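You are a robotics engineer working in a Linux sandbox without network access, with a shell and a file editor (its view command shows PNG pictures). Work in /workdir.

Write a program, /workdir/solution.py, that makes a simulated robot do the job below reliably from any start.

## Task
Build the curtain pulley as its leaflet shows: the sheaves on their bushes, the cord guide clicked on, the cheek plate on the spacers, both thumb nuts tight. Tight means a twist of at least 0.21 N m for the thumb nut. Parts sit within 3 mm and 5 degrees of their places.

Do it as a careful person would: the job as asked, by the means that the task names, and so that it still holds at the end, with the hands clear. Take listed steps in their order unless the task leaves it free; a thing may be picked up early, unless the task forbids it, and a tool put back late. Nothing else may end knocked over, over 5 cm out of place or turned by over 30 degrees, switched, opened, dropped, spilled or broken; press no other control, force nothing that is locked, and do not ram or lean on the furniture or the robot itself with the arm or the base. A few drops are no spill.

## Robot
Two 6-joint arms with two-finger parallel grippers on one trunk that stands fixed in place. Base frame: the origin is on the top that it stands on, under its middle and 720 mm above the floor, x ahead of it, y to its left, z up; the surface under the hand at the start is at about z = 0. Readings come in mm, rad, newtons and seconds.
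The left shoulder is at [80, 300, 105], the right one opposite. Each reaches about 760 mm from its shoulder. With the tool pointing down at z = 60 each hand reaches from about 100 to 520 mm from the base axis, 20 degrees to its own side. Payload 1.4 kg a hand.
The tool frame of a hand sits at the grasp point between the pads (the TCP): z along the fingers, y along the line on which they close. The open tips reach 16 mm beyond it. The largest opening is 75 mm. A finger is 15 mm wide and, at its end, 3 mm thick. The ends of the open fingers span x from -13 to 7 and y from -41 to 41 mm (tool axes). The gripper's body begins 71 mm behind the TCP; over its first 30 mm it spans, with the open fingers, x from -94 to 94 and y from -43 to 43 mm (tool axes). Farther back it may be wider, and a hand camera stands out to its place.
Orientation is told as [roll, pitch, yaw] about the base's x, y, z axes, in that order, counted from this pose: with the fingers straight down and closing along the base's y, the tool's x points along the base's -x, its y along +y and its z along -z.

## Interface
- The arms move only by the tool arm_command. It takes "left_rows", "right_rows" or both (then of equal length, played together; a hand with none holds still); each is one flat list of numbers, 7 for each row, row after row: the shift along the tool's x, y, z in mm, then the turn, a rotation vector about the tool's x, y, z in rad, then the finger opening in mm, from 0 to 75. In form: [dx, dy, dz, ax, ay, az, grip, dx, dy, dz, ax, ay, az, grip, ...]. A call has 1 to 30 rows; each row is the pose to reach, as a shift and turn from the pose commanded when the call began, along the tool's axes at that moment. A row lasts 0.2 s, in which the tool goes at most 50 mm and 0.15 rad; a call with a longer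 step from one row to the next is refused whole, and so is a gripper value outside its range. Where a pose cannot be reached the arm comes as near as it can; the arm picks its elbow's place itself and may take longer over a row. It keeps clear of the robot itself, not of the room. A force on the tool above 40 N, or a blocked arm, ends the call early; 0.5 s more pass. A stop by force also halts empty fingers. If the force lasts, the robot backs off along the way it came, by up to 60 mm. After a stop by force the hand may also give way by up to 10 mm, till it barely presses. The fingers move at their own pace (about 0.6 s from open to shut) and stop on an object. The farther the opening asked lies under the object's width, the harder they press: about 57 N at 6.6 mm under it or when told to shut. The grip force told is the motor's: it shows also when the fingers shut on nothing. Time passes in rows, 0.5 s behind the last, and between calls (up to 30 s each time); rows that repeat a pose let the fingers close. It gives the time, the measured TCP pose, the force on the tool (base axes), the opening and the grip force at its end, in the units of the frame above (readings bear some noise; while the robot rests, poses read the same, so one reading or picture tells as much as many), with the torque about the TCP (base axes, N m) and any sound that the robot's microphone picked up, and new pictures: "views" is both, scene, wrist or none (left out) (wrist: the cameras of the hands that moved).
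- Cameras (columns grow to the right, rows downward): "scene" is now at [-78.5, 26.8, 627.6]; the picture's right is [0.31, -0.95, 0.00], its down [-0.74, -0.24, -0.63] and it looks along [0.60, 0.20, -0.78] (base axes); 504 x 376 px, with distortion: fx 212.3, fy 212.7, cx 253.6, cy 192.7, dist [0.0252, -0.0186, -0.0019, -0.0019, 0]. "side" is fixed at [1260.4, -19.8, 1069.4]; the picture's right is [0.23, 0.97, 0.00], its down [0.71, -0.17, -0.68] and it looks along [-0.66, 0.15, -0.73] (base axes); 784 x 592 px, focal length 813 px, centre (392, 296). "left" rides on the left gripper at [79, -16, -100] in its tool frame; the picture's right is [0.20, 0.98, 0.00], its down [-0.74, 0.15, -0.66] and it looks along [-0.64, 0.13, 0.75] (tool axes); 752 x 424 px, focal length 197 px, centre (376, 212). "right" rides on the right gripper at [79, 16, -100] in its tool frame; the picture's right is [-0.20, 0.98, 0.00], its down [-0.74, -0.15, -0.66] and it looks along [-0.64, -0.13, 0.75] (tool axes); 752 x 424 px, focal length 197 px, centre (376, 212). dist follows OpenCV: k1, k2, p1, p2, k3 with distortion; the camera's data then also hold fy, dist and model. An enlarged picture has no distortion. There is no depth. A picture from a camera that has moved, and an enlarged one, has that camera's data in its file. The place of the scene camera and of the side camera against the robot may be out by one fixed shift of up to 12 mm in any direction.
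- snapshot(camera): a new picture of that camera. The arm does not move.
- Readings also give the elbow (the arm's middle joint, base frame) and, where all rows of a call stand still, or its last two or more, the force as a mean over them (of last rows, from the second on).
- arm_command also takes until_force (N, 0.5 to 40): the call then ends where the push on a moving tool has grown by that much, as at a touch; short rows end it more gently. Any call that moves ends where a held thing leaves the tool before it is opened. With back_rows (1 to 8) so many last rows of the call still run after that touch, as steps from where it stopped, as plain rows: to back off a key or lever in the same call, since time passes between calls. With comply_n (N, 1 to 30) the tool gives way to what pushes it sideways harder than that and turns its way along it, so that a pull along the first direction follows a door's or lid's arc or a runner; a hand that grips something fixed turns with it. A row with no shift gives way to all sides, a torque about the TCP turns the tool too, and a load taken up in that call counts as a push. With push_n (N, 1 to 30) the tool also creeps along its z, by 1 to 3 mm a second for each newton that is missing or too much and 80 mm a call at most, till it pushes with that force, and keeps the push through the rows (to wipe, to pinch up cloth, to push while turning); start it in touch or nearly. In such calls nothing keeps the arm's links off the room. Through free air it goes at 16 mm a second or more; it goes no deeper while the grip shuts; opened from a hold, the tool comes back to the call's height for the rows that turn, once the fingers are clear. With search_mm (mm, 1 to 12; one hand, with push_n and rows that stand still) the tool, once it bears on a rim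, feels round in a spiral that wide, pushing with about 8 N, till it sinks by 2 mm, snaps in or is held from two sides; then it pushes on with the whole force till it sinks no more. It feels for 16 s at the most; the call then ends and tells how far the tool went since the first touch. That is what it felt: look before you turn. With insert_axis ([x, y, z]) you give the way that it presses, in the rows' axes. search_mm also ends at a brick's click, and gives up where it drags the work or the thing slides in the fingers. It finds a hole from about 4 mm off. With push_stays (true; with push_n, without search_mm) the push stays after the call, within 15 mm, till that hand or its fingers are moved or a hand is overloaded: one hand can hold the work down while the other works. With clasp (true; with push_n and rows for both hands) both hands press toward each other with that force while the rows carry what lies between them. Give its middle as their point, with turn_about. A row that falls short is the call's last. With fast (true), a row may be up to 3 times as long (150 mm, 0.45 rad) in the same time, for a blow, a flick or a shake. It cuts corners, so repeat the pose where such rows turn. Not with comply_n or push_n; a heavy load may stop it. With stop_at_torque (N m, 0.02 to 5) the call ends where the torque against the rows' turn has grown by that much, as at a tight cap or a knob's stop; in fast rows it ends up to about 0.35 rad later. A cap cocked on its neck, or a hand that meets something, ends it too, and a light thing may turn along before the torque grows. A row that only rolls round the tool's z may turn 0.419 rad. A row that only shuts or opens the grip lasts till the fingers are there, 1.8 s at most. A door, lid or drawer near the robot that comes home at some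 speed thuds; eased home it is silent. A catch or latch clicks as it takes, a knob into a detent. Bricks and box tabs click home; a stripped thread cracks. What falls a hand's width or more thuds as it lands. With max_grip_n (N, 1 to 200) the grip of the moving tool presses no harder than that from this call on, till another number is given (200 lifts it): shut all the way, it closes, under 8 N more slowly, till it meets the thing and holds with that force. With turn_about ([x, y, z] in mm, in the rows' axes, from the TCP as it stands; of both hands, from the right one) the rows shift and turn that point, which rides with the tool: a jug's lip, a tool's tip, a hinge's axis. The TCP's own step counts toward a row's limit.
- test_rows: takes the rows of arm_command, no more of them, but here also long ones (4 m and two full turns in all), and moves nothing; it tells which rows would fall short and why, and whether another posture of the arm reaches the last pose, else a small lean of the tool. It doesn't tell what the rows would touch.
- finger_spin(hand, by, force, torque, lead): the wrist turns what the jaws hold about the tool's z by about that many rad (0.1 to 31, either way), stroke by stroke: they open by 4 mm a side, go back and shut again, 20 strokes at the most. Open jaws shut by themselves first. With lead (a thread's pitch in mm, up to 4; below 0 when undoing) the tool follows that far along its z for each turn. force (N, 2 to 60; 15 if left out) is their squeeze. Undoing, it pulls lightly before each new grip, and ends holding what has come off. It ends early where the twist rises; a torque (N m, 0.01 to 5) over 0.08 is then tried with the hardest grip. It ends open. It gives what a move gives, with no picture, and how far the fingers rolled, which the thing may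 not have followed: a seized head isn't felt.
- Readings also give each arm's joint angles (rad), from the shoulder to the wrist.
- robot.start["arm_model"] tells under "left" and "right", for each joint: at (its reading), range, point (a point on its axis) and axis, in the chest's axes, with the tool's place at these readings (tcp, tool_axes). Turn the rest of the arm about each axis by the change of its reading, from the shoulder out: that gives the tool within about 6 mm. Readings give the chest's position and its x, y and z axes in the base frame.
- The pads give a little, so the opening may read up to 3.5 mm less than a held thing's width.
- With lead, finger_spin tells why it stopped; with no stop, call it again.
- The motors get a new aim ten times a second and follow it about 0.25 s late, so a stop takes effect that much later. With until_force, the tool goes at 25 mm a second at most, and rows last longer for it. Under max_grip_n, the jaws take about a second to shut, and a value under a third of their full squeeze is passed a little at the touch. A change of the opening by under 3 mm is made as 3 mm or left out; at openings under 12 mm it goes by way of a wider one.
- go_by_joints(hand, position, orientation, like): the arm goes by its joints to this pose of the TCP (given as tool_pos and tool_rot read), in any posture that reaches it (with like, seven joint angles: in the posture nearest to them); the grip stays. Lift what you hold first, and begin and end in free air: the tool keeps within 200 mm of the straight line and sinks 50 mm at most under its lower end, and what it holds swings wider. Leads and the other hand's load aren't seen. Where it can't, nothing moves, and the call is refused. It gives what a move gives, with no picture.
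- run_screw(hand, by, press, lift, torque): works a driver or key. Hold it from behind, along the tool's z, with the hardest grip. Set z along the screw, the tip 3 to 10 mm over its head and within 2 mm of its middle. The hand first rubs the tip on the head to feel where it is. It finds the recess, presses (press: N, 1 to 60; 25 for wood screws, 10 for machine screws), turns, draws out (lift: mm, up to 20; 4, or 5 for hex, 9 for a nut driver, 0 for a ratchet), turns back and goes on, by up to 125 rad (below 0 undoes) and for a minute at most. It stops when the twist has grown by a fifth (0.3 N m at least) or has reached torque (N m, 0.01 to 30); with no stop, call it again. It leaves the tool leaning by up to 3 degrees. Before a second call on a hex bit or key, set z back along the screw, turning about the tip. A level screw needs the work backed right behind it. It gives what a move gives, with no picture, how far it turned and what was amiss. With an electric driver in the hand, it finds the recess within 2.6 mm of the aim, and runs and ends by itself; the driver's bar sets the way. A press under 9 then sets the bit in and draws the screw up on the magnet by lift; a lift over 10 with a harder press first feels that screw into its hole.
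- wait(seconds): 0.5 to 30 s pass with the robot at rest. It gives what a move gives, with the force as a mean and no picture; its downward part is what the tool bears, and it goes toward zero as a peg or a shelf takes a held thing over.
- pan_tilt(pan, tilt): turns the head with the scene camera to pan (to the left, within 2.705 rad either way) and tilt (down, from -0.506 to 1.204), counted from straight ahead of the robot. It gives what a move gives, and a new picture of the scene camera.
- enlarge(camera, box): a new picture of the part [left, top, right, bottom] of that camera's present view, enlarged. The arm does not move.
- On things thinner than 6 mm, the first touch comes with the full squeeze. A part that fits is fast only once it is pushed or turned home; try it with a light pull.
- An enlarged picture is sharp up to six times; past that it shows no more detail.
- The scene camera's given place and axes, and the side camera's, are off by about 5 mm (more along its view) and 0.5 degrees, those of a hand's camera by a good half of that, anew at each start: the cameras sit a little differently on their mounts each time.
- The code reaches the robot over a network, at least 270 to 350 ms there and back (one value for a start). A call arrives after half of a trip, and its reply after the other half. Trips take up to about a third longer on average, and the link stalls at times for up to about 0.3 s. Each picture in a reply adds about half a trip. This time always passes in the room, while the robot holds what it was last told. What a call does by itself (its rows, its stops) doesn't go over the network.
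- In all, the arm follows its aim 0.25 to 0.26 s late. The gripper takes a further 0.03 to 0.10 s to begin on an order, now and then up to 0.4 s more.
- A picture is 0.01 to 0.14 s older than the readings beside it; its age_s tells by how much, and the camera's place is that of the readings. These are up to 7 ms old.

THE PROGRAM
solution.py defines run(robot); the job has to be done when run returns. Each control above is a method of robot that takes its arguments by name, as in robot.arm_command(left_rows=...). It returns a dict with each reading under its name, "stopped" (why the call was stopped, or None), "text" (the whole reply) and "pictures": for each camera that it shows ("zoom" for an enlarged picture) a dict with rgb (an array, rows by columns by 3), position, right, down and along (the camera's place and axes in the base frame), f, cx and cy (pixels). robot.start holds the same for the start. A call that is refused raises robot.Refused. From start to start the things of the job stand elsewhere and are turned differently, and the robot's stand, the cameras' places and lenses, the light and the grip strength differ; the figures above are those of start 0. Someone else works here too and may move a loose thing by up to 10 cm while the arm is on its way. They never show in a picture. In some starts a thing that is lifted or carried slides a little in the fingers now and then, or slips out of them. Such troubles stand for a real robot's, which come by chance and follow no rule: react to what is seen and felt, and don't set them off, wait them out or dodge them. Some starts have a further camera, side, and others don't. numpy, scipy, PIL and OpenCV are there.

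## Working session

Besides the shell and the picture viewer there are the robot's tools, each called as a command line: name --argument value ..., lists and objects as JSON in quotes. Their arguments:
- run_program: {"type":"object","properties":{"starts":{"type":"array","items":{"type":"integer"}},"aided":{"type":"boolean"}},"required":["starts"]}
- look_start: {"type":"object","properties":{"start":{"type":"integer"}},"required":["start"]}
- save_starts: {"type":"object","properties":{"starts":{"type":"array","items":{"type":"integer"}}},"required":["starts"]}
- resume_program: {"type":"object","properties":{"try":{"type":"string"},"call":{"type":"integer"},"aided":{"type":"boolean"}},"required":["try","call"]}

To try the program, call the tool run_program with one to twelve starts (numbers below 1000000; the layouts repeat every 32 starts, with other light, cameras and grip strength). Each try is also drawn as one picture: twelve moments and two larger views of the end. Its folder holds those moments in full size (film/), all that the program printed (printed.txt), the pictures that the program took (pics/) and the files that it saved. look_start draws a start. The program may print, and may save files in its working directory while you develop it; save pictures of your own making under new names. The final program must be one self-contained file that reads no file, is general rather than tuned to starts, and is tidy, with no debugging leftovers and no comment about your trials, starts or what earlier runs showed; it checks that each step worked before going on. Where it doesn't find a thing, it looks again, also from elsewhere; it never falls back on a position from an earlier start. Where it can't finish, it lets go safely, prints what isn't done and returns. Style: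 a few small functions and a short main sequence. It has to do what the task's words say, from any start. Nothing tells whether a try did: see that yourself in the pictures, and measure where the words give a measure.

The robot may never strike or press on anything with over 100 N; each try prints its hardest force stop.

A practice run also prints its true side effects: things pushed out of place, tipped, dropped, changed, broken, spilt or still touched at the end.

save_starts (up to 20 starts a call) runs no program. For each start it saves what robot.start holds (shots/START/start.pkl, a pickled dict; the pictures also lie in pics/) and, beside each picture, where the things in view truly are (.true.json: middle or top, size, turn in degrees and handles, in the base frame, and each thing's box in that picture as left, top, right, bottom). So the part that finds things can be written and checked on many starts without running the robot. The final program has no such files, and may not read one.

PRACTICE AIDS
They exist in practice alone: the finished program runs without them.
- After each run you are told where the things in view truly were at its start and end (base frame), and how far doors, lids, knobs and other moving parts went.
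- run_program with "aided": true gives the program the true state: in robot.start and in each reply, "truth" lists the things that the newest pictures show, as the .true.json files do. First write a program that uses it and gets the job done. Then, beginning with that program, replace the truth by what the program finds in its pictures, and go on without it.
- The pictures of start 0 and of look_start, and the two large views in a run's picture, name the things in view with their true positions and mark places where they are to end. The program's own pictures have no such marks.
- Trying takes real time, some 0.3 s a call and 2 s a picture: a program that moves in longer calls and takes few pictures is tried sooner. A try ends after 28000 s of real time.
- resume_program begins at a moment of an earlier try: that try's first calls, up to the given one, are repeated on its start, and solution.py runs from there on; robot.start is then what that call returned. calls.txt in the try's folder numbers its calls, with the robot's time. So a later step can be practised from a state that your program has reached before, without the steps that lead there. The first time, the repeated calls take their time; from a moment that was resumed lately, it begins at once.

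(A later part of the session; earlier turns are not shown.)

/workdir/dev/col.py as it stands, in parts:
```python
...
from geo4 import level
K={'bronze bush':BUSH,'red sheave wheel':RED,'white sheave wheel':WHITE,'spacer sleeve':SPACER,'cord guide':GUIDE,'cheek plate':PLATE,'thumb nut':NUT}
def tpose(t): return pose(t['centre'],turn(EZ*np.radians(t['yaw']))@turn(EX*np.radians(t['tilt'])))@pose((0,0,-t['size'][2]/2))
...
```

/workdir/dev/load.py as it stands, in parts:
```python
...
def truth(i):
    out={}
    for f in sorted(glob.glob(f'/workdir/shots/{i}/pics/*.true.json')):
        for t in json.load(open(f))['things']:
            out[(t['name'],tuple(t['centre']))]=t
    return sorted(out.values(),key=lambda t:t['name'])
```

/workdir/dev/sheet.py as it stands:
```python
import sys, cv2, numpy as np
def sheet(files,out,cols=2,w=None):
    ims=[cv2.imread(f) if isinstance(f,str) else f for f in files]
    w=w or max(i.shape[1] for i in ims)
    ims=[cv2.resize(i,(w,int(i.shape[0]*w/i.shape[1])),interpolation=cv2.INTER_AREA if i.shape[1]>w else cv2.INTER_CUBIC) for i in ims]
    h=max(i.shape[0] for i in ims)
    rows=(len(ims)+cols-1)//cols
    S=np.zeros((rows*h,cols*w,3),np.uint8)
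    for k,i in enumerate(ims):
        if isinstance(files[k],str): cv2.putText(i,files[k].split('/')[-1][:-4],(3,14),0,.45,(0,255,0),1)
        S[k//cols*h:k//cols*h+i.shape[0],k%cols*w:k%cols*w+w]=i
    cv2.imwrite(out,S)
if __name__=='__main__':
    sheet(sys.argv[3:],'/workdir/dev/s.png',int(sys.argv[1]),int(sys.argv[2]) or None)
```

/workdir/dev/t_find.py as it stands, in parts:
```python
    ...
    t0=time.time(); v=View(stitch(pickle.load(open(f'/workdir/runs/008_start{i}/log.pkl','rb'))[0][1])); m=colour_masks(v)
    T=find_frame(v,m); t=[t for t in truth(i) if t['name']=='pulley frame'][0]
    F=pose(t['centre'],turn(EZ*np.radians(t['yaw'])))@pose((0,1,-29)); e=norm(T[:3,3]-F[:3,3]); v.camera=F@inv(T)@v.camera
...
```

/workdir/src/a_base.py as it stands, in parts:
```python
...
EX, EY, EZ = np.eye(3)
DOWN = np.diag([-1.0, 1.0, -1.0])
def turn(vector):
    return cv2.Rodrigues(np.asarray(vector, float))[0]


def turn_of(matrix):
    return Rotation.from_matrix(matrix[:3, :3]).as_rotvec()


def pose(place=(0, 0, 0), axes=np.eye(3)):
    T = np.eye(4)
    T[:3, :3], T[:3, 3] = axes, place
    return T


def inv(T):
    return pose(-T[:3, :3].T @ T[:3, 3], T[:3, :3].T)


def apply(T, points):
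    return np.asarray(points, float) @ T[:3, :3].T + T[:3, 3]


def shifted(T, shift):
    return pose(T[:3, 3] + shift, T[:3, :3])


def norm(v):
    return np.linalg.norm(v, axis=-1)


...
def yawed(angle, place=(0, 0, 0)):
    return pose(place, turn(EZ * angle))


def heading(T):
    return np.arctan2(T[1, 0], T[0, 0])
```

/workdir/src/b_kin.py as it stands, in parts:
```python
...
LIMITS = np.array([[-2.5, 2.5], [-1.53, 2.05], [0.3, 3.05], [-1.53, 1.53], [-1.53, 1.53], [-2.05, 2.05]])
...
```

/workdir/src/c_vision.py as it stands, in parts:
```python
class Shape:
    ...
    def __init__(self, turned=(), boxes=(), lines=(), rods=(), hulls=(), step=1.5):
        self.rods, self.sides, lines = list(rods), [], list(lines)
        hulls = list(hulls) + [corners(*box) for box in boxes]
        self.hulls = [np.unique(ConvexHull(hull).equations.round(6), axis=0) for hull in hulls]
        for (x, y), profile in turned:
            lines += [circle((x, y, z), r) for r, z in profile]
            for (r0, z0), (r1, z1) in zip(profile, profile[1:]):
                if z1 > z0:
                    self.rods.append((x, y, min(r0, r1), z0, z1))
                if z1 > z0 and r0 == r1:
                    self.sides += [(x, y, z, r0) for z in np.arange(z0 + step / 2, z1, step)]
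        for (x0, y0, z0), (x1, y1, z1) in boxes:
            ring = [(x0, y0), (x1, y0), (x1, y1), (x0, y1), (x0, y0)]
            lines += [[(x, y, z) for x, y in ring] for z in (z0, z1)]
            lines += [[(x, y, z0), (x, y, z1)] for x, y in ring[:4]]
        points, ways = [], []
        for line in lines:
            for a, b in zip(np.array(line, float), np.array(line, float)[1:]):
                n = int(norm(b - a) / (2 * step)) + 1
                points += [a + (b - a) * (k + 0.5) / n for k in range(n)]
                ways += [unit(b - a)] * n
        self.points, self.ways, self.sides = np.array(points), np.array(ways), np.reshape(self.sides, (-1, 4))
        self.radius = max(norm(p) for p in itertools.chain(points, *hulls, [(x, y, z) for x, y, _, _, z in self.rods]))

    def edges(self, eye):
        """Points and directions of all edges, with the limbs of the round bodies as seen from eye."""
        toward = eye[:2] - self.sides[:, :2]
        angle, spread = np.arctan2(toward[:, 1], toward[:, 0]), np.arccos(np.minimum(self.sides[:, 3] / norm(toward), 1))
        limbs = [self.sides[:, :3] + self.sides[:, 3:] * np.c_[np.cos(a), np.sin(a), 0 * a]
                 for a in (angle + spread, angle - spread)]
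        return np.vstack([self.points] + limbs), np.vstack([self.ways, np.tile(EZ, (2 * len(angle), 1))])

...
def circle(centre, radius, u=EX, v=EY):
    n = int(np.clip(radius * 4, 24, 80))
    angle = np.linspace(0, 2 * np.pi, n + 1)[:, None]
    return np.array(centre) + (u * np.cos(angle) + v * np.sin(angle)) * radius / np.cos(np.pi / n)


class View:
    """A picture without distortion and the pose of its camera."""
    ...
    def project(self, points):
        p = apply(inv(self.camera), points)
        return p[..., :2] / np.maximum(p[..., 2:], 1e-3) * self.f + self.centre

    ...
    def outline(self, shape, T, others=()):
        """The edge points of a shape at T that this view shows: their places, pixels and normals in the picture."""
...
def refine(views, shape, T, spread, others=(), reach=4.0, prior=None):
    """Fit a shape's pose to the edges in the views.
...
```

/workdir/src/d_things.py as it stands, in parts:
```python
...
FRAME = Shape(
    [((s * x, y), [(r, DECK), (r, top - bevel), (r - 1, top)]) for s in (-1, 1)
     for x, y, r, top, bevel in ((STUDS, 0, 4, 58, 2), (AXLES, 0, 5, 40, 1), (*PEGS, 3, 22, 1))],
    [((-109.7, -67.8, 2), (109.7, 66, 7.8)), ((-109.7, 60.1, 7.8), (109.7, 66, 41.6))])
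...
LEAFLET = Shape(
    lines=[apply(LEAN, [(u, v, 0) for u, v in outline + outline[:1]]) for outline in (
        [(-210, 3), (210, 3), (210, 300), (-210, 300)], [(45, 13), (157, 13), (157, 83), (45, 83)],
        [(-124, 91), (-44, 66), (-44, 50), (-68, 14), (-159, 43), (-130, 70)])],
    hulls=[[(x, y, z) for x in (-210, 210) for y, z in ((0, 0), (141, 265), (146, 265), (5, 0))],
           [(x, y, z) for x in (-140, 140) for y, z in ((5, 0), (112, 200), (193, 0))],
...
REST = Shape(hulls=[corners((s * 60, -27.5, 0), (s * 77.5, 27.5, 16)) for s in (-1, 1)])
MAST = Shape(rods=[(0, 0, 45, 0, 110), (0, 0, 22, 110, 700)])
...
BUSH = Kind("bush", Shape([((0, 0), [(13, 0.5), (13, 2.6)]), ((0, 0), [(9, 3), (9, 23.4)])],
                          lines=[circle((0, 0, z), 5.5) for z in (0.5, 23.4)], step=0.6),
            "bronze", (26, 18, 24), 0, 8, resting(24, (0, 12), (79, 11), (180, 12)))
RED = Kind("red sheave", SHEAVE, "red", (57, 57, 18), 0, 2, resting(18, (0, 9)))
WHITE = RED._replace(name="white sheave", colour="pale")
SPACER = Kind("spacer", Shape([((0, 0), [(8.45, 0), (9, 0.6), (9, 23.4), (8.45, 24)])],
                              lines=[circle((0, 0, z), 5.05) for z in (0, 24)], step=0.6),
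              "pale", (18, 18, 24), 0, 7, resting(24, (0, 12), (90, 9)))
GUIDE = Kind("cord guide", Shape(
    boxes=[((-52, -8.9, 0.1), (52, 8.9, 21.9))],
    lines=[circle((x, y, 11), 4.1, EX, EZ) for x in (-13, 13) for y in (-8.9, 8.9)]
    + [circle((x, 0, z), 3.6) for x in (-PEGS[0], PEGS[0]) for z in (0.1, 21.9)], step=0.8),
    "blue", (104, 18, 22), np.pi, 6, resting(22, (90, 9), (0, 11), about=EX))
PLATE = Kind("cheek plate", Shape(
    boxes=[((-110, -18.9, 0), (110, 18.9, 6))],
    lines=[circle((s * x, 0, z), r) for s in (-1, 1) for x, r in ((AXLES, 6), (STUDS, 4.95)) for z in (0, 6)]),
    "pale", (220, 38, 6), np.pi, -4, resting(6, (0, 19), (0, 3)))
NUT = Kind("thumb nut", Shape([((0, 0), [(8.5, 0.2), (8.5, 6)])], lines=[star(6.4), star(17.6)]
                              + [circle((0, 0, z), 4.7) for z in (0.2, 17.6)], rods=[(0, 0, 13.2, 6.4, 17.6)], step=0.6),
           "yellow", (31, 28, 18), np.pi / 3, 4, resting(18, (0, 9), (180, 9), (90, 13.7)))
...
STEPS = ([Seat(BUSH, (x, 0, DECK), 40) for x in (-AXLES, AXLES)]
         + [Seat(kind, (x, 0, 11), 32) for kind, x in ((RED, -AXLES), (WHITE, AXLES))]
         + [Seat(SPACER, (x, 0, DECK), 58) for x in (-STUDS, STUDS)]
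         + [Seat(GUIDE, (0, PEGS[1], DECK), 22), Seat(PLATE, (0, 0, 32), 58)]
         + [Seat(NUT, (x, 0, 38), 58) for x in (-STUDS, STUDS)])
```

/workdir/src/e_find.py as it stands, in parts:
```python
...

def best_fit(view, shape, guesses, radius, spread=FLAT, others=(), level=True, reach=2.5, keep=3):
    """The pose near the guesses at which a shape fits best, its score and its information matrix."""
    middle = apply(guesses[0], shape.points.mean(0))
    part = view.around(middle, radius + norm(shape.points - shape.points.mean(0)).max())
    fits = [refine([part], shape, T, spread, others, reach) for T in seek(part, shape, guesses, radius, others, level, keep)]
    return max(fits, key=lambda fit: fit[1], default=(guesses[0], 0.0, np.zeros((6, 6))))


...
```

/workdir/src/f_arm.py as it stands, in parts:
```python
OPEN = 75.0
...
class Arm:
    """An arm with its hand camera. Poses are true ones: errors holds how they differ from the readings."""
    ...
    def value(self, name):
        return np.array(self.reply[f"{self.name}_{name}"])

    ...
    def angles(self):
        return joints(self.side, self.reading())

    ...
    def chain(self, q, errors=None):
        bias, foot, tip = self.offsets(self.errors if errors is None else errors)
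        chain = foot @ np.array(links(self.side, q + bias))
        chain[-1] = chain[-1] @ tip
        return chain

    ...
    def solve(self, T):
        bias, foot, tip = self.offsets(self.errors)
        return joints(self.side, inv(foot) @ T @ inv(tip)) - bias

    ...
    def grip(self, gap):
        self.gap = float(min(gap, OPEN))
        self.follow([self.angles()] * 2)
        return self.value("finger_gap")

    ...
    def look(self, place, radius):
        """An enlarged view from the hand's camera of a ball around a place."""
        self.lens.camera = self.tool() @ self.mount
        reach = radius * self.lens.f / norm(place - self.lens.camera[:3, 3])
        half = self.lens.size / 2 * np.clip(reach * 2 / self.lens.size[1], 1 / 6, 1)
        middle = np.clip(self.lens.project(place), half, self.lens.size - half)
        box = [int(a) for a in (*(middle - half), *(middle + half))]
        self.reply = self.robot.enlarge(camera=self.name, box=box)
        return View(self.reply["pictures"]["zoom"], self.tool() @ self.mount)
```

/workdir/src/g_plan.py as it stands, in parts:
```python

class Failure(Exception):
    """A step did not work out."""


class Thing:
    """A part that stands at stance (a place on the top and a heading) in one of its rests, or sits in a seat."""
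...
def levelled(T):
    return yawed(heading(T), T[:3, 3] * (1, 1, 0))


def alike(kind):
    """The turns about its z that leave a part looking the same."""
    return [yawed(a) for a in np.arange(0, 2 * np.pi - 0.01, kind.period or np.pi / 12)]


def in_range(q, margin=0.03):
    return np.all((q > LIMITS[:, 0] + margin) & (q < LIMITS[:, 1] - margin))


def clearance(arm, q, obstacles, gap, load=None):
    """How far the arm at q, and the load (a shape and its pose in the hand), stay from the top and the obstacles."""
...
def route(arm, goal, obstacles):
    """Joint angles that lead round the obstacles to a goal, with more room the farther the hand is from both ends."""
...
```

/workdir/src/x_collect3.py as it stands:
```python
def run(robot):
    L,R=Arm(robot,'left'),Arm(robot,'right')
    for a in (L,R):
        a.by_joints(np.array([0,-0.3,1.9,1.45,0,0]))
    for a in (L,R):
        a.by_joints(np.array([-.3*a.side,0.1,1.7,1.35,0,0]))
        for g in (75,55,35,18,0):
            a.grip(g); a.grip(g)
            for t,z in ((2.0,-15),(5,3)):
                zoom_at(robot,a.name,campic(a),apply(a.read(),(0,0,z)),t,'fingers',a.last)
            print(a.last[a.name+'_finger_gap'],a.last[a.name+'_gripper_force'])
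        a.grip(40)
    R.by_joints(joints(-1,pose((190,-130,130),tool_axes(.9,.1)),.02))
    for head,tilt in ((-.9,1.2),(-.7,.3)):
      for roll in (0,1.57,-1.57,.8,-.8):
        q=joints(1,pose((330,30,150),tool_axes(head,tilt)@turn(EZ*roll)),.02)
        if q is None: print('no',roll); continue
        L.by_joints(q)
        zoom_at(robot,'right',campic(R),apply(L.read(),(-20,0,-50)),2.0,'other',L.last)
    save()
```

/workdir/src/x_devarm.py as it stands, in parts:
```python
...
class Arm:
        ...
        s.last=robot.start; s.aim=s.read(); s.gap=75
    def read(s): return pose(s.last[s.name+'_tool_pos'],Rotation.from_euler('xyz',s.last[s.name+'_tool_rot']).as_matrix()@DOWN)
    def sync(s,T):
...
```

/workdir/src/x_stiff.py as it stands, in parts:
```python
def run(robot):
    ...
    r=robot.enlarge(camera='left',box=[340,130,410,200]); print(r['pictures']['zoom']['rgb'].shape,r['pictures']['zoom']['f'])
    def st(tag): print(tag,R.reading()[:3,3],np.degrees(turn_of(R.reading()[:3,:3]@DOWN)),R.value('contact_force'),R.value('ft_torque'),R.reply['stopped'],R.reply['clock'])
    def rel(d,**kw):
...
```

```bash
cd /workdir
python3 - <<'EOF'
s=open('/workdir/src/f_arm.py').read()
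s=s[:s.index('        self.reply = self.robot.enlarge')]+'''        return View(self.robot.enlarge(camera=self.name, box=box)["pictures"]["zoom"], self.lens.camera)
'''
open('/workdir/src/f_arm.py','w').write(s)
s=open('/workdir/src/g_plan.py').read()
s+='''

def tool_axes(tilt, lean=0):
    """The tool closing along y, tilted about that line with its fingers toward x, and leaning out of it (degrees)."""
    return turn(-EY * np.radians(tilt)) @ turn(EX * np.radians(lean)) @ DOWN


def width_of(kind, rest):
    return kind.size[1] if abs(rest[1, 1]) > 0.7 else kind.size[2]


def holds(thing):
    """The ways to hold a thing: a cost, and the thing's pose in the hand."""
    kind, rest = thing.kind, thing.rest
    middle, floor = apply(rest, (0, 0, kind.size[2] / 2)), apply(rest, kind.shape.points)[:, 2].min()
    upright = rest[2, 2] > 0.99
    tips = max(floor + kind.tips, 1.5) if upright else 3
    for tilt, half_turn in itertools.product(TILTS, (0,) if upright else (0, np.pi)):
        axes = turn(EZ * half_turn) @ tool_axes(tilt)
        lowest = (np.array([(5.2, 0, 15.4), (-7.7, 0, 14.2)]) @ axes[2]).min()
        place = middle - axes @ (-2, 0, 7)
        place[2] = tips - lowest
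        yield abs(tilt) / 5, inv(pose(place, axes)) @ rest


def best_pose(arm, poses, obstacles, gap, lift):
    """The cheapest of the tool poses that the arm can come down to from lift above: its cost and the pose."""
    options = []
    for T in poses:
        ends = [arm.solve(shifted(T, EZ * z)) for z in (0, lift)]
        if all(in_range(q) for q in ends):
            slack = min(min((q - LIMITS[:, 0]).min(), (LIMITS[:, 1] - q).min()) for q in ends)
            options.append((20 * max(0.2 - slack, 0) + abs(ends[0][5]) * 0.5, T, ends))
    best = (np.inf, None)
    for cost, T, ends in sorted(options, key=lambda option: option[0]):
        if cost < best[0]:
            room = min(clearance(arm, q, obstacles, gap) for q in ends)
            cost += 30 / (room + 1) - 30 / 11 if room < 10 else 0
            best = (cost, T) if room > 0.5 and cost < best[0] else best
    return best
'''
s=s.replace('class Failure','TILTS = (0, 10, -10, 20, -20, 28, -28, 35, -35, 42, -42, 48, -48)\n\n\nclass Failure')
open('/workdir/src/g_plan.py','w').write(s)
EOF
cat > src/h_work.py <<'EOF'


PARKED = np.array([1.9, 0.25, 1.45, 1.4, 0, 0])
HOVER = 35.0


class Bench:
    """The arms and all that is known of the things round them."""

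    def __init__(self, robot):
        self.robot, self.arms = robot, [Arm(robot, name) for name in ("left", "right")]
        self.frame, self.fixtures, self.things = None, [(MAST, np.eye(4))], []

    def parts(self, *without):
        return [(t.kind.shape, t.T) for t in self.things if t not in without]

    def obstacles(self, *without):
        return self.fixtures + [(FRAME, self.frame)] + self.parts(*without)

    def park(self, arm):
        goal = PARKED * (arm.side, 1, 1, 1, 1, 1)
        if np.abs(arm.angles() - goal).max() > 0.15:
            arm.follow(route(arm, goal, self.obstacles()))

    def travel(self, arm, T, *without):
        for other in self.arms:
            if other is not arm:
                self.park(other)
        stopped = arm.follow(route(arm, arm.solve(T), self.obstacles(*without)))
        if stopped:
            raise Failure(f"the {arm.name} arm was stopped: {stopped}")


def frame_viewpoints(bench, arm, count):
    """Tool poses, far apart and in a short round, from which the hand's camera sees most of the frame."""
    rng, options, lens = np.random.default_rng(1), [], copy.copy(arm.lens)
    for _ in range(3000):
        place = bench.frame[:3, 3] + rng.uniform((-160, -200, 125), (120, 200, 190))
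        T = pose(place, turn(EZ * rng.uniform(-np.pi, np.pi)) @ tool_axes(*rng.uniform((-15, -25), (40, 25))))
        lens.camera, q = T @ arm.mount, arm.solve(T)
        off = np.abs(lens.project(bench.frame[:3, 3]) - lens.centre + (0, 45))
        if in_range(q, 0.1) and np.all(off < (70, 45)) and clearance(arm, q, bench.obstacles(), OPEN) > 35:
            options.append((q, T))
    chosen = [min(options, key=lambda option: norm(option[1][:2, 3] - bench.frame[:2, 3]))]
    while len(chosen) < count:
        chosen.append(max(options, key=lambda option: min(norm((option[0] - q) * (2, 1, 1, 1, 1, 0.5)) for q, _ in chosen)))
    return [T for _, T in chosen[:1] + sorted(chosen[1:], key=lambda option: option[0][5])]


def fit_errors(arm, sightings):
    """The arm's errors that best explain where the tool truly was at some joint angles."""
    spread = np.repeat([0.04, 0.04, 12, 0.015, 0.7, 0.004], 3)

    def misfit(x):
        gaps = [inv(T) @ arm.chain(q, x * spread)[-1] for q, T in sightings]
        return np.concatenate([np.r_[D[:3, 3] / 0.5, turn_of(D) / 0.002] for D in gaps] + [x])

    return least_squares(misfit, arm.errors / spread, loss="soft_l1", f_scale=2).x * spread


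def tune(bench, arm):
    """Learn where the camera sits from a look at the fingers, and the arm's errors from looks at the frame."""
    arm.grip(OPEN)
    looks, mounts, sightings, rng = [], [], [], np.random.default_rng(2)
    for T in frame_viewpoints(bench, arm, 6):
        bench.travel(arm, T)
        shape, tool = arm.hand()
        if len(mounts) < 2:
            view = arm.look(apply(tool, (0, 0, -5)), 58)
            seen, score, _ = best_fit(view, shape, [tool], 12, [5, 5, 5, 0.003, 0.003, 0.003], level=False)
            mounts.append((score, inv(seen) @ view.camera))
            arm.mount = max(mounts, key=lambda mount: mount[0])[1]
        looks.append((arm.angles(), arm.look(bench.frame[:3, 3], 135)))
        sightings = []
        for q, view in looks:
            tool = arm.chain(q)[-1]
            view.camera = tool @ arm.mount
            others = [(shape, tool)] + bench.parts()
            F, score, _ = refine([view], FRAME, bench.frame, LOOSE, others, 6)
            if score < 0.8:
                guesses = [bench.frame @ pose(axes=turn(v)) for v in rng.normal(0, 0.04, (40, 3))]
                F, score, _ = best_fit(view, FRAME, guesses, 70, LOOSE, others, level=False, reach=8, keep=6)
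            if score > 0.78:
                sightings.append((q, bench.frame @ inv(F) @ tool))
        arm.errors = fit_errors(arm, sightings)
    if len(sightings) < 4:
        raise Failure(f"the {arm.name} hand's camera did not make out the frame")
    arm.tuned = True


def stances(thing):
    """The stances in which the thing looks just as it does."""
    if abs(thing.rest[2, 2]) > 0.99:
        return [thing.stance @ S for S in alike(thing.kind)]
    return [thing.stance]


def plan_carry(bench, thing, goals, lift):
    """The cheapest way to carry a thing to one of some poses: its cost, the arm, the hold and both tool poses."""
    obstacles, width = bench.obstacles(thing), width_of(thing.kind, thing.rest)
    best = (np.inf, None, None, None, None)
    for (cost, hold), arm in itertools.product(holds(thing), bench.arms):
        if cost < best[0]:
            fetch, start = best_pose(arm, [S @ thing.rest @ inv(hold) for S in stances(thing)], obstacles, min(width + 18, OPEN), HOVER)
            if cost + fetch < best[0]:
                bring, end = best_pose(arm, [T @ inv(hold) for T in goals], obstacles, width + 8, lift)
                best = min(best, (cost + fetch + bring, arm, hold, start, end), key=lambda plan: plan[0])
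    return best


def pick(bench, arm, thing, hold, start):
    """Look at a thing from close by, grip it and lift it."""
    kind, width = thing.kind, width_of(thing.kind, thing.rest)
    arm.grip(width + 18)
    bench.travel(arm, shifted(start, EZ * HOVER))
    guess = start @ hold
    view = arm.look(apply(guess, (0, 0, kind.size[2] / 2)), kind.size[0] * 0.45 + 14)
    guesses = [guess @ inv(thing.rest) @ yawed(a) @ thing.rest for a in (np.linspace(-0.5, 0.5, 9) if kind is NUT else [0])]
    spread = np.r_[4, 4, 4, np.maximum(np.abs(thing.rest[2, :3]) * 0.1 * bool(kind.period), 0.008)]
    T, score, _ = best_fit(view, kind.shape, guesses, 14, spread, [arm.hand()] + bench.obstacles(thing), level=False)
    if score < 0.6:
        raise Failure(f"the {kind.name} is not where it was")
    thing.stance = levelled(T @ inv(thing.rest))
    target = shifted(thing.T, EZ * (T[2, 3] - thing.T[2, 3])) @ inv(hold)
    for height, within in ((22, 1.5), (8, None), (0, 1.0)):
        arm.move(shifted(target, EZ * height), within)
    arm.grip(0)
    gripped = inv(arm.tool()) @ target @ hold
    arm.load = (kind.shape, shifted(gripped, -EY * apply(gripped, (0, 0, kind.size[2] / 2))[1]))
    arm.move(shifted(target, EZ * HOVER))
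    if abs(arm.value("finger_gap") - width + 1) > 4:
        raise Failure(f"the {kind.name} is not in the hand")


def sight(bench, arm, thing, seat):
    """Measure the held part's pose in the hand, and the frame's pose."""
    kind, hand = thing.kind, arm.hand()
    held = hand[1] @ arm.load[1]
    views = [arm.look(apply(held, (0, 0, 0)), kind.size[0] * 0.35 + 20), arm.look(apply(bench.frame, seat.place), 80)]
    behind = [(FRAME, bench.frame)] + bench.parts(thing)
    held, score, _ = refine(views[:1], kind.shape, held, [3, 0.7, 3, 0.01, 0.05, 0.01], [hand] + behind, 2.5)
    if score < 0.55:
        raise Failure(f"the {kind.name} is not seen in the hand")
    arm.load = (kind.shape, inv(hand[1]) @ held)
    frame, score, _ = refine(views, FRAME, bench.frame, [4, 4, 4, 0.02, 0.02, 0.02], [hand, (kind.shape, held)] + behind[1:], 3)
    if score < 0.55:
        raise Failure("the frame is not where it was")
    return frame


def press(arm, T, force):
    """Go down to a pose, and where the tool is held up, push with up to that force. Returns how far it falls short."""
    free, wound = arm.value("contact_force")[2], 0.0
    while True:
        before = arm.tool()
        step = min(before[2, 3] - T[2, 3] + 1.5, 8)
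        arm.move(shifted(before, -EZ * step), pace=0.1)
        short = arm.tool()[2, 3] - T[2, 3]
        wound += step - (before[2, 3] - arm.tool()[2, 3])
        if short < 0.5 or arm.value("contact_force")[2] - free > force or wound > 2.2 * force:
            break
    if wound > 4:
        arm.move(shifted(arm.tool(), EZ * (wound - 2)))
    return short


def insert(bench, arm, thing, seat, end):
    """Line the held part up over its pins by sight, and slide it down them."""
    local = inv(bench.frame) @ end @ arm.load[1]
    local = yawed(heading(local) if not thing.kind.period else np.round(heading(local) / thing.kind.period) * thing.kind.period, seat.place)
    drop = seat.entry - seat.place[2]
    bench.travel(arm, bench.frame @ shifted(local, EZ * (drop + 16)) @ inv(arm.load[1]), thing)
    for attempt in range(3):
        for height in (8, 3):
            goal = sight(bench, arm, thing, seat) @ local @ inv(arm.load[1])
            arm.move(shifted(goal, EZ * (drop + height)), 0.5)
        if press(arm, shifted(goal, EZ * (drop - 6)), 6) < 2.5:
            return goal
        arm.move(shifted(goal, EZ * (drop + 12)), 2)
    raise Failure(f"the {thing.kind.name} did not go on")


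def let_go(arm, lift):
    arm.grip(arm.value("finger_gap") + 10)
    arm.load = None
    arm.move(shifted(arm.tool(), EZ * lift), 4)
EOF
sed -i 's/^FLAT = .*/FLAT, LOOSE = [15, 15, 15, 0.01, 0.01, 0.1], [30, 30, 30, 0.1, 0.1, 0.1]/' src/e_find.py
cat > src/x_log.py <<'EOF'


# ---- development only ----
import pickle, time, os, sys, traceback
np.set_printoptions(precision=2, suppress=True, linewidth=220)
LOG, FITS, SHOT = [], [], [0]
NAMES = {id(k.shape): k.name for k in (BUSH, RED, SPACER, GUIDE, PLATE, NUT)}; NAMES[id(FRAME)] = 'frame'; NAMES[id(LEAFLET)] = 'leaflet'
TRUE = {'bronze bush':BUSH,'red sheave wheel':RED,'white sheave wheel':WHITE,'spacer sleeve':SPACER,'cord guide':GUIDE,'cheek plate':PLATE,'thumb nut':NUT}
CLOCK = [0]
def say(*a): print('%6.1f' % CLOCK[0], *a, flush=True)
def vec(D): return np.r_[D[:3, 3], np.degrees(turn_of(D))]
def shot(view, shape, T, others, score, tag):
    im = view.rgb[:, :, ::-1].copy(); _, px, _ = view.outline(shape, T, others)
    if im.shape[1] < 376: k = 2; im = cv2.resize(im, None, fx=2, fy=2, interpolation=cv2.INTER_CUBIC)
    else: k = 1
    for u in (px + .5) * k - .5: cv2.circle(im, (int(round(u[0] * 4)), int(round(u[1] * 4))), 2, (0, 255, 0), -1, cv2.LINE_8, 2)
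    SHOT[0] += 1; cv2.imwrite('f%03d_%s_%02.0f.jpg' % (SHOT[0], tag.replace(' ', ''), score * 100), im, [1, 88]); return SHOT[0]
DEPTH = [0]
def logged(name):
    f = globals()[name]
    def g(views, shape, T, *a, **k):
        DEPTH[0] += 1
        try: r = f(views, shape, T, *a, **k)
        finally: DEPTH[0] -= 1
        if DEPTH[0] == 0:
            V = views if isinstance(views, list) else [views]; T0 = T[0] if isinstance(T, list) else T
            others = k.get('others', a[1] if name == 'refine' and len(a) > 1 else a[2] if name == 'best_fit' and len(a) > 2 else ())
            tag = NAMES.get(id(shape), 'hand'); n = [shot(v, shape, r[0], others, r[1], tag) for v in V]
            say('   fit', tag, n, '%.2f' % r[1], vec(inv(T0) @ r[0]))
        return r
    globals()[name] = g
logged('refine'); logged('best_fit')
def quiet(name):
    f = globals()[name]
    def g(*a, **k):
        DEPTH[0] += 1
        try: return f(*a, **k)
        finally: DEPTH[0] -= 1
    globals()[name] = g
def traced(name):
    f = globals()[name]
    def g(*a, **k):
        say(name, *[x.name if isinstance(x, (Arm, Kind)) else x.kind.name if isinstance(x, Thing) else (x.kind.name, x.place) if isinstance(x, Seat) else round(x, 2) if isinstance(x, (int, float)) else '' for x in a]); t = time.process_time()
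        r = f(*a, **k)
        if isinstance(r, (float, bool, np.bool_)) or time.process_time() - t > 8: say(' ', name, '->', r if isinstance(r, (float, bool, np.bool_)) else '', 'cpu %.0f' % (time.process_time() - t))
        return r
    globals()[name] = g
_move, _follow, _grip = Arm.move, Arm.follow, Arm.grip
def move(self, T, within=None, **k):
    r = _move(self, T, within, **k); D = self.tool()
    say('   move', T[:3, 3].round(1), 'off', (D[:3, 3] - T[:3, 3]).round(1), np.degrees(turn_of(D[:3, :3] @ T[:3, :3].T)).round(1), 'F', self.value('contact_force'), 'gap', self.value('finger_gap')); return r
def follow(self, *a, **k):
    r = _follow(self, *a, **k); CLOCK[0] = self.reply['clock']
    if r: say('   STOPPED', r)
    for line in self.reply['text'].split('\n'):
        if any(w in line for w in ('sound', 'heard', 'short')): say('   TEXT', line[:200])
    return r
def grip(self, gap):
    r = _grip(self, gap)
    if gap < 1: say('   grip', r, self.value('gripper_force'))
    return r
Arm.move, Arm.follow, Arm.grip = move, follow, grip
def true_bench(bench, truth):
    bench.things = []
    for t in truth:
        T = yawed(np.radians(t['yaw']), np.array(t['centre']) * (1, 1, 0))
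        if t['name'] in TRUE:
            k = TRUE[t['name']]; bench.things.append(Thing(k, T, k.rests[0] if k is not GUIDE or t['tilt'] > 45 else k.rests[1]))
        elif t['name'] == 'pulley frame': bench.frame = T @ pose((0, 1, 0))
        elif t['name'] == 'batten rest': bench.fixtures.append((REST, T))
        elif 'leaflet' in t['name']: bench.fixtures.append((LEAFLET, T @ pose((0, -96.5, 0))))
EOF
cat > src/x_main1.py <<'EOF'
for n in ('tune','pick','insert','press','let_go'): traced(n)
def run(robot):
    bench=Bench(robot); true_bench(bench,robot.start['truth'])
    for arm in bench.arms[::-1]:
        tune(bench,arm); say(arm.errors*np.repeat([100,100,1,100,1,100],3), vec(inv(arm.told_mount)@arm.mount))
    pickle.dump([(a.errors,a.mount) for a in bench.arms],open('cal.pkl','wb'))
    for seat in STEPS[:6]:
        goals=[bench.frame@pose(seat.place)@S for S in alike(seat.kind)]
        plans=[(plan_carry(bench,t,goals,seat.entry-seat.place[2]+16),t) for t in bench.things if t.kind is seat.kind and not t.seat]
        (cost,arm,hold,start,end),thing=min(plans,key=lambda p:p[0][0]); say('plan',seat.kind.name,cost)
        if arm is None: continue
        pick(bench,arm,thing,hold,start)
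        goal=insert(bench,arm,thing,seat,end)
        press(arm,goal,25); let_go(arm,55)
        thing.seat,thing.stance,thing.rest=seat,bench.frame,pose(seat.place)
EOF
cat > dev/env.py <<'EOF'
import pickle, sys, glob, json, os
for _f in sorted(glob.glob('/workdir/src/[a-w]_*.py')): exec(compile(open(_f).read(),_f,'exec'))
np.set_printoptions(precision=3,suppress=True,linewidth=160)
def readT(s,h): return pose(s[h+'_tool_pos'],Rotation.from_euler('xyz',s[h+'_tool_rot']).as_matrix()@DOWN)
from sheet import sheet
def draw(v,items,others=(),k=1,crop=None):
    im=cv2.resize(v.rgb[:,:,::-1].copy(),None,fx=k,fy=k,interpolation=cv2.INTER_CUBIC); allp=[]
    for sh,T in items:
        _,px,_=v.outline(sh,T,others); allp.append(px)
        for u in px: cv2.circle(im,(int(round(((u[0]+.5)*k-.5)*4)),int(round(((u[1]+.5)*k-.5)*4))),2,(0,255,0),-1,cv2.LINE_8,2)
    if crop:
        p=np.vstack(allp)*k
        if len(p):
            c=((p.min(0)+p.max(0))/2).astype(int); h=int(max(p.max(0)-p.min(0))/2*crop)+5
            im=cv2.copyMakeBorder(im,h,h,h,h,0)[c[1]:c[1]+2*h,c[0]:c[0]+2*h]
    return im
TRUE = {'bronze bush':BUSH,'red sheave wheel':RED,'white sheave wheel':WHITE,'spacer sleeve':SPACER,'cord guide':GUIDE,'cheek plate':PLATE,'thumb nut':NUT}
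_s=open('/workdir/src/x_log.py').read(); exec(_s[_s.index('def true_bench'):])
class Fake:
    def __init__(s,i):
        from load import start
        s.start=start(i)
def bench_of(i):
    from load import truth
    b=Bench(Fake(i)); true_bench(b,truth(i)); return b
EOF
python3 - <<'EOF'
s=open('/workdir/src/c_vision.py').read()
s=s.replace("self.points, self.ways, self.sides = np.array(points), np.array(ways), np.reshape(self.sides, (-1, 4))","self.points, self.ways, self.sides = np.reshape(points, (-1, 3)), np.reshape(ways, (-1, 3)), np.reshape(self.sides, (-1, 4))")
s=s.replace('''np.vstack([self.ways, np.tile(EZ, (2 * len(angle), 1))])''','''np.vstack([self.ways, np.tile(EZ, (2 * len(angle), 1))])''')
open('/workdir/src/c_vision.py','w').write(s)
EOF
cd dev && cat > t_plan.py <<'EOF'
from env import *
import time
b=bench_of(1); t=time.time()
for arm in b.arms:
    V=frame_viewpoints(b,arm,6); print(np.array([arm.solve(T) for T in V]),time.time()-t)
    r=route(arm,arm.solve(V[0]),b.obstacles()); print(len(r),time.time()-t)
    r=route(arm,PARKED*(arm.side,1,1,1,1,1),b.obstacles()); print(len(r),time.time()-t)
for seat in STEPS:
    goals=[b.frame@pose(seat.place)@S for S in alike(seat.kind)]
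    plans=[(plan_carry(b,t,goals,seat.entry-seat.place[2]+16),t) for t in b.things if t.kind is seat.kind and not t.seat]
    (cost,arm,hold,start,end),thing=min(plans,key=lambda p:p[0][0]); print('plan',seat.kind.name,cost,arm and (arm.name,arm.solve(start),arm.solve(end)),time.time()-t)
    thing.seat,thing.stance,thing.rest=seat,b.frame,pose(seat.place)
EOF
python3 t_plan.py
```

```text
[[-0.719  0.541  1.144  1.246  0.128 -0.851]
 [-1.368  0.408  1.319  1.253 -0.625 -1.326]
 [-0.571 -0.188  2.029  0.869  0.239 -0.554]
 [-1.096 -0.427  2.084  1.139 -0.284  0.382]
 [-0.292 -0.095  1.972  1.04   0.721  1.656]
 [-0.957  0.534  1.044  1.324 -0.086  1.744]] 0.49454164505004883
10 0.5236678123474121
22 0.5574393272399902
[[ 0.575  0.295  1.519  1.045 -0.211  0.749]
 [ 0.619  0.346  1.433  1.279  0.066 -1.895]
 [ 0.175 -0.688  2.272  1.267 -0.518 -1.641]
 [ 1.249 -0.048  1.86   1.11   0.429 -1.011]
 [ 0.832 -0.426  2.24   0.677 -0.121 -0.117]
 [ 1.209  0.513  1.107  1.389  0.708  1.843]] 1.092146635055542
9 1.1180920600891113
22 1.1583099365234375
plan bush 1.4025876138331672 ('left', array([-1.204,  0.72 ,  1.247,  1.175, -0.   ,  0.105]), array([-0.868,  0.607,  1.402,  1.133, -0.   ,  1.488])) 1.2075161933898926
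plan bush 0.8146298289123534 ('right', array([ 0.302,  0.546,  1.532,  1.064, -0.   ,  0.302]), array([ 0.639,  0.613,  1.392,  1.136, -0.   ,  0.115])) 1.2323005199432373
plan red sheave 2.925657410306046 ('right', array([ 0.057,  0.77 ,  1.184,  1.187, -0.   ,  1.087]), array([ 0.711,  0.721,  1.225,  1.196, -0.   ,  1.235])) 1.301821231842041
plan white sheave 3.6334205633980625 ('left', array([-0.307,  0.118,  2.119,  0.731,  0.004,  0.024]), array([-0.894,  0.88 ,  0.927,  1.162,  0.026,  0.15 ])) 1.356748104095459
plan spacer 1.742187161718536 ('left', array([ 0.333, -0.011,  2.257,  0.896, -0.   ,  0.036]), array([-0.56 ,  0.459,  1.637,  1.046, -0.   , -1.608])) 1.4349019527435303
plan spacer 1.4186758649250495 ('right', array([ 1.058,  0.695,  1.296,  1.151, -0.   , -0.059]), array([ 0.633,  0.434,  1.674,  1.034, -0.   , -0.938])) 1.5030815601348877
plan cord guide inf None 1.5510480403900146
plan cheek plate 2.8935403368428356 ('left', array([-0.159,  0.598,  1.411,  1.049,  0.154,  1.074]), array([-0.85 ,  0.715,  1.157,  1.138,  0.115,  0.713])) 1.559107780456543
plan thumb nut 3.6233242016374505 ('left', array([-0.036,  0.167,  2.076,  0.899, -0.   ,  0.121]), array([-0.572,  0.518,  1.437,  1.186, -0.   , -1.096])) 1.6181552410125732
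plan thumb nut 4.838354985368037 ('right', array([0.4  , 0.862, 0.998, 1.108, 0.009, 0.05 ]), array([0.535, 0.312, 1.713, 0.942, 0.002, 0.011])) 1.6516876220703125
```

```bash
cd /workdir && cat > dev/mk.sh <<'EOF'
#!/bin/bash
# dev/mk.sh MAIN : all modules + logging + a dev main ; dev/mk.sh : the final program
cd /workdir; M=$(ls src/[a-w]_*.py)
if [ -n "$1" ]; then cat $M src/x_log.py src/$1.py > solution.py; else cat $M > solution.py; fi
python3 -m py_compile solution.py && wc -l solution.py; rm -rf __pycache__
EOF
chmod +x dev/mk.sh; dev/mk.sh x_main1
```

```text
973 solution.py
```

run_program --starts '[1]' --aided true

```text
start 1: the program crashed; ended at 248 s after 159 calls; force stops 0; side effects: cp sheave1 is still touched; picture: runs/011_start1/film.png
truly, at the start (base frame, mm): bronze bush middle [400.0, -181.0, 12.0], turned -150.0 degrees; red sheave wheel middle [491.0, -238.0, 9.0], turned -179.0 degrees; spacer sleeve middle [252.0, 368.0, 12.0], turned 77.0 degrees; bronze bush middle [208.0, -73.0, 12.0], turned -90.0 degrees; white sheave wheel middle [329.0, 215.0, 9.0], turned -19.0 degrees; spacer sleeve middle [256.0, 43.0, 12.0], turned 79.0 degrees; cheek plate middle [473.0, 244.0, 19.0], turned -71.0 degrees; thumb nut middle [311.0, 296.0, 9.0], turned 111.0 degrees; thumb nut middle [496.0, -115.0, 9.0], turned 20.0 degrees; cord guide middle [246.0, -288.0, 9.0], turned 141.0 degrees; batten rest middle [473.0, 244.0, 8.0], turned -71.0 degrees; pulley frame middle [359.0, -30.0, 29.0], turned -90.0 degrees; curtain pulley leaflet middle [640.0, 9.0, 133.0], turned -90.0 degrees
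truly, at the end (base frame, mm): bronze bush middle [360.0, -71.0, 20.0], turned -30.0 degrees; red sheave wheel middle [361.0, 11.0, 53.0], turned -120.0 degrees; spacer sleeve middle [252.0, 368.0, 12.0], turned 77.0 degrees; bronze bush middle [360.0, 11.0, 20.0], turned -165.0 degrees; white sheave wheel middle [329.0, 215.0, 9.0], turned -19.0 degrees; spacer sleeve middle [256.0, 43.0, 12.0], turned 79.0 degrees; cheek plate middle [473.0, 244.0, 19.0], turned -71.0 degrees; thumb nut middle [311.0, 296.0, 9.0], turned 111.0 degrees; thumb nut middle [496.0, -115.0, 9.0], turned 20.0 degrees; cord guide middle [246.0, -288.0, 9.0], turned 141.0 degrees; pulley frame middle [359.0, -30.0, 29.0], turned -90.0 degrees; batten rest middle [473.0, 244.0, 8.0], turned -71.0 degrees; curtain pulley leaflet middle [640.0, 9.0, 133.0], turned -90.0 degrees
0.12  0.13 -0.13]
 216.5    move [359.2   8.3  56.8] off [ 0.3  0.  -0.5] [ 0.2 -0.1 -0. ] F [ 2.   0.4 -0.2] gap 56.0
 216.5    fit red sheave [73] 0.68 [-0.01  0.02  0.02  0.02  0.01  0.  ]
 216.5    fit frame [74, 75] 0.96 [-0.17  0.19  0.35  0.05  0.17 -0.02]
 221.9    move [358.7   8.4  51.6] off [ 0.6 -0.5 -1.3] [-0.1  0.  -0.1] F [-0.2 -0.2 -1.1] gap 56.0
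 221.9 press right  6
 223.2    move [359.3   7.9  42.3] off [-0.3  0.8  5.5] [ 0.1 -0.1  0.1] F [1.6 0.3 2.1] gap 56.0
 224.4    move [359.    8.7  41.1] off [-0.4  0.2  6.7] [ 0.4 -0.4  0.1] F [0.5 1.  4.6] gap 56.0
 225.7    move [358.6   8.9  41.1] off [-0.1 -0.1  6.5] [ 0.2 -0.2 -0. ] F [1.1 1.8 8.6] gap 56.0
 226.7    move [358.5   8.8  64.3] off [ -1.2  -1.2 -13.1] [-0.3  0.4 -0.1] F [1.3 0.1 0.1] gap 56.0
 226.7   press -> 4.958664449532485 cpu 0
 230.0    move [358.7   8.4  60.6] off [-0.3  0.4  0.5] [ 0.1 -0.1  0.1] F [1.4 1.5 0.1] gap 56.0
 230.0    fit red sheave [76] 0.68 [-0.04 -0.01  0.01 -0.06  0.19 -0.01]
 230.0    fit frame [77, 78] 0.96 [-0.15  0.14  0.33  0.12  0.16 -0.07]
 234.4    move [358.7   8.4  56.6] off [-0.2  0.1  0. ] [0.  0.1 0.1] F [ 0.1  0.  -0.1] gap 56.0
 234.4    fit red sheave [79] 0.69 [ 0.02 -0.01 -0.02 -0.01 -0.01 -0.01]
 234.4    fit frame [80, 81] 0.96 [ 0.2   0.79  0.28  0.07  0.15 -0.11]
 239.9    move [359.4   8.   51.6] off [ 0.6 -0.3  0.7] [ 0.1 -0.   0.2] F [0.2 0.5 0. ] gap 56.0
 239.9 press right  6
 241.2    move [360.    7.8  44.3] off [0.  0.4 3.4] [ 0.1 -0.2 -0.1] F [1.4 0.2 2.8] gap 56.0
 242.6    move [360.    8.2  41.1] off [ 0.5 -0.5  6.8] [ 0.4 -0.3 -0. ] F [4.  2.5 4.8] gap 56.0
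 243.9    move [360.5   7.6  41.1] off [-1.4  1.2  6.7] [ 0.3 -0.4  0.2] F [1.5 0.2 6.1] gap 56.0
 244.9    move [359.1   8.8  62.7] off [ -0.3  -0.9 -10.3] [-0.3  0.3 -0.1] F [-2.4 -3.6 -1.6] gap 56.0
 244.9   press -> 5.198802985279791 cpu 0
 248.2    move [359.4   8.   60.6] off [0.2 0.3 0.2] [-0.1  0.2 -0. ] F [3.7 4.1 0.7] gap 56.0
Traceback (most recent call last):
  File "solution.py", line 971, in run
    goal=insert(bench,arm,thing,seat,end)
  File "solution.py", line 931, in g
    r = f(*a, **k)
  File "solution.py", line 881, in insert
    raise Failure(f"the {thing.kind.name} did not go on")
<run_path>.Failure: the red sheave did not go on
```

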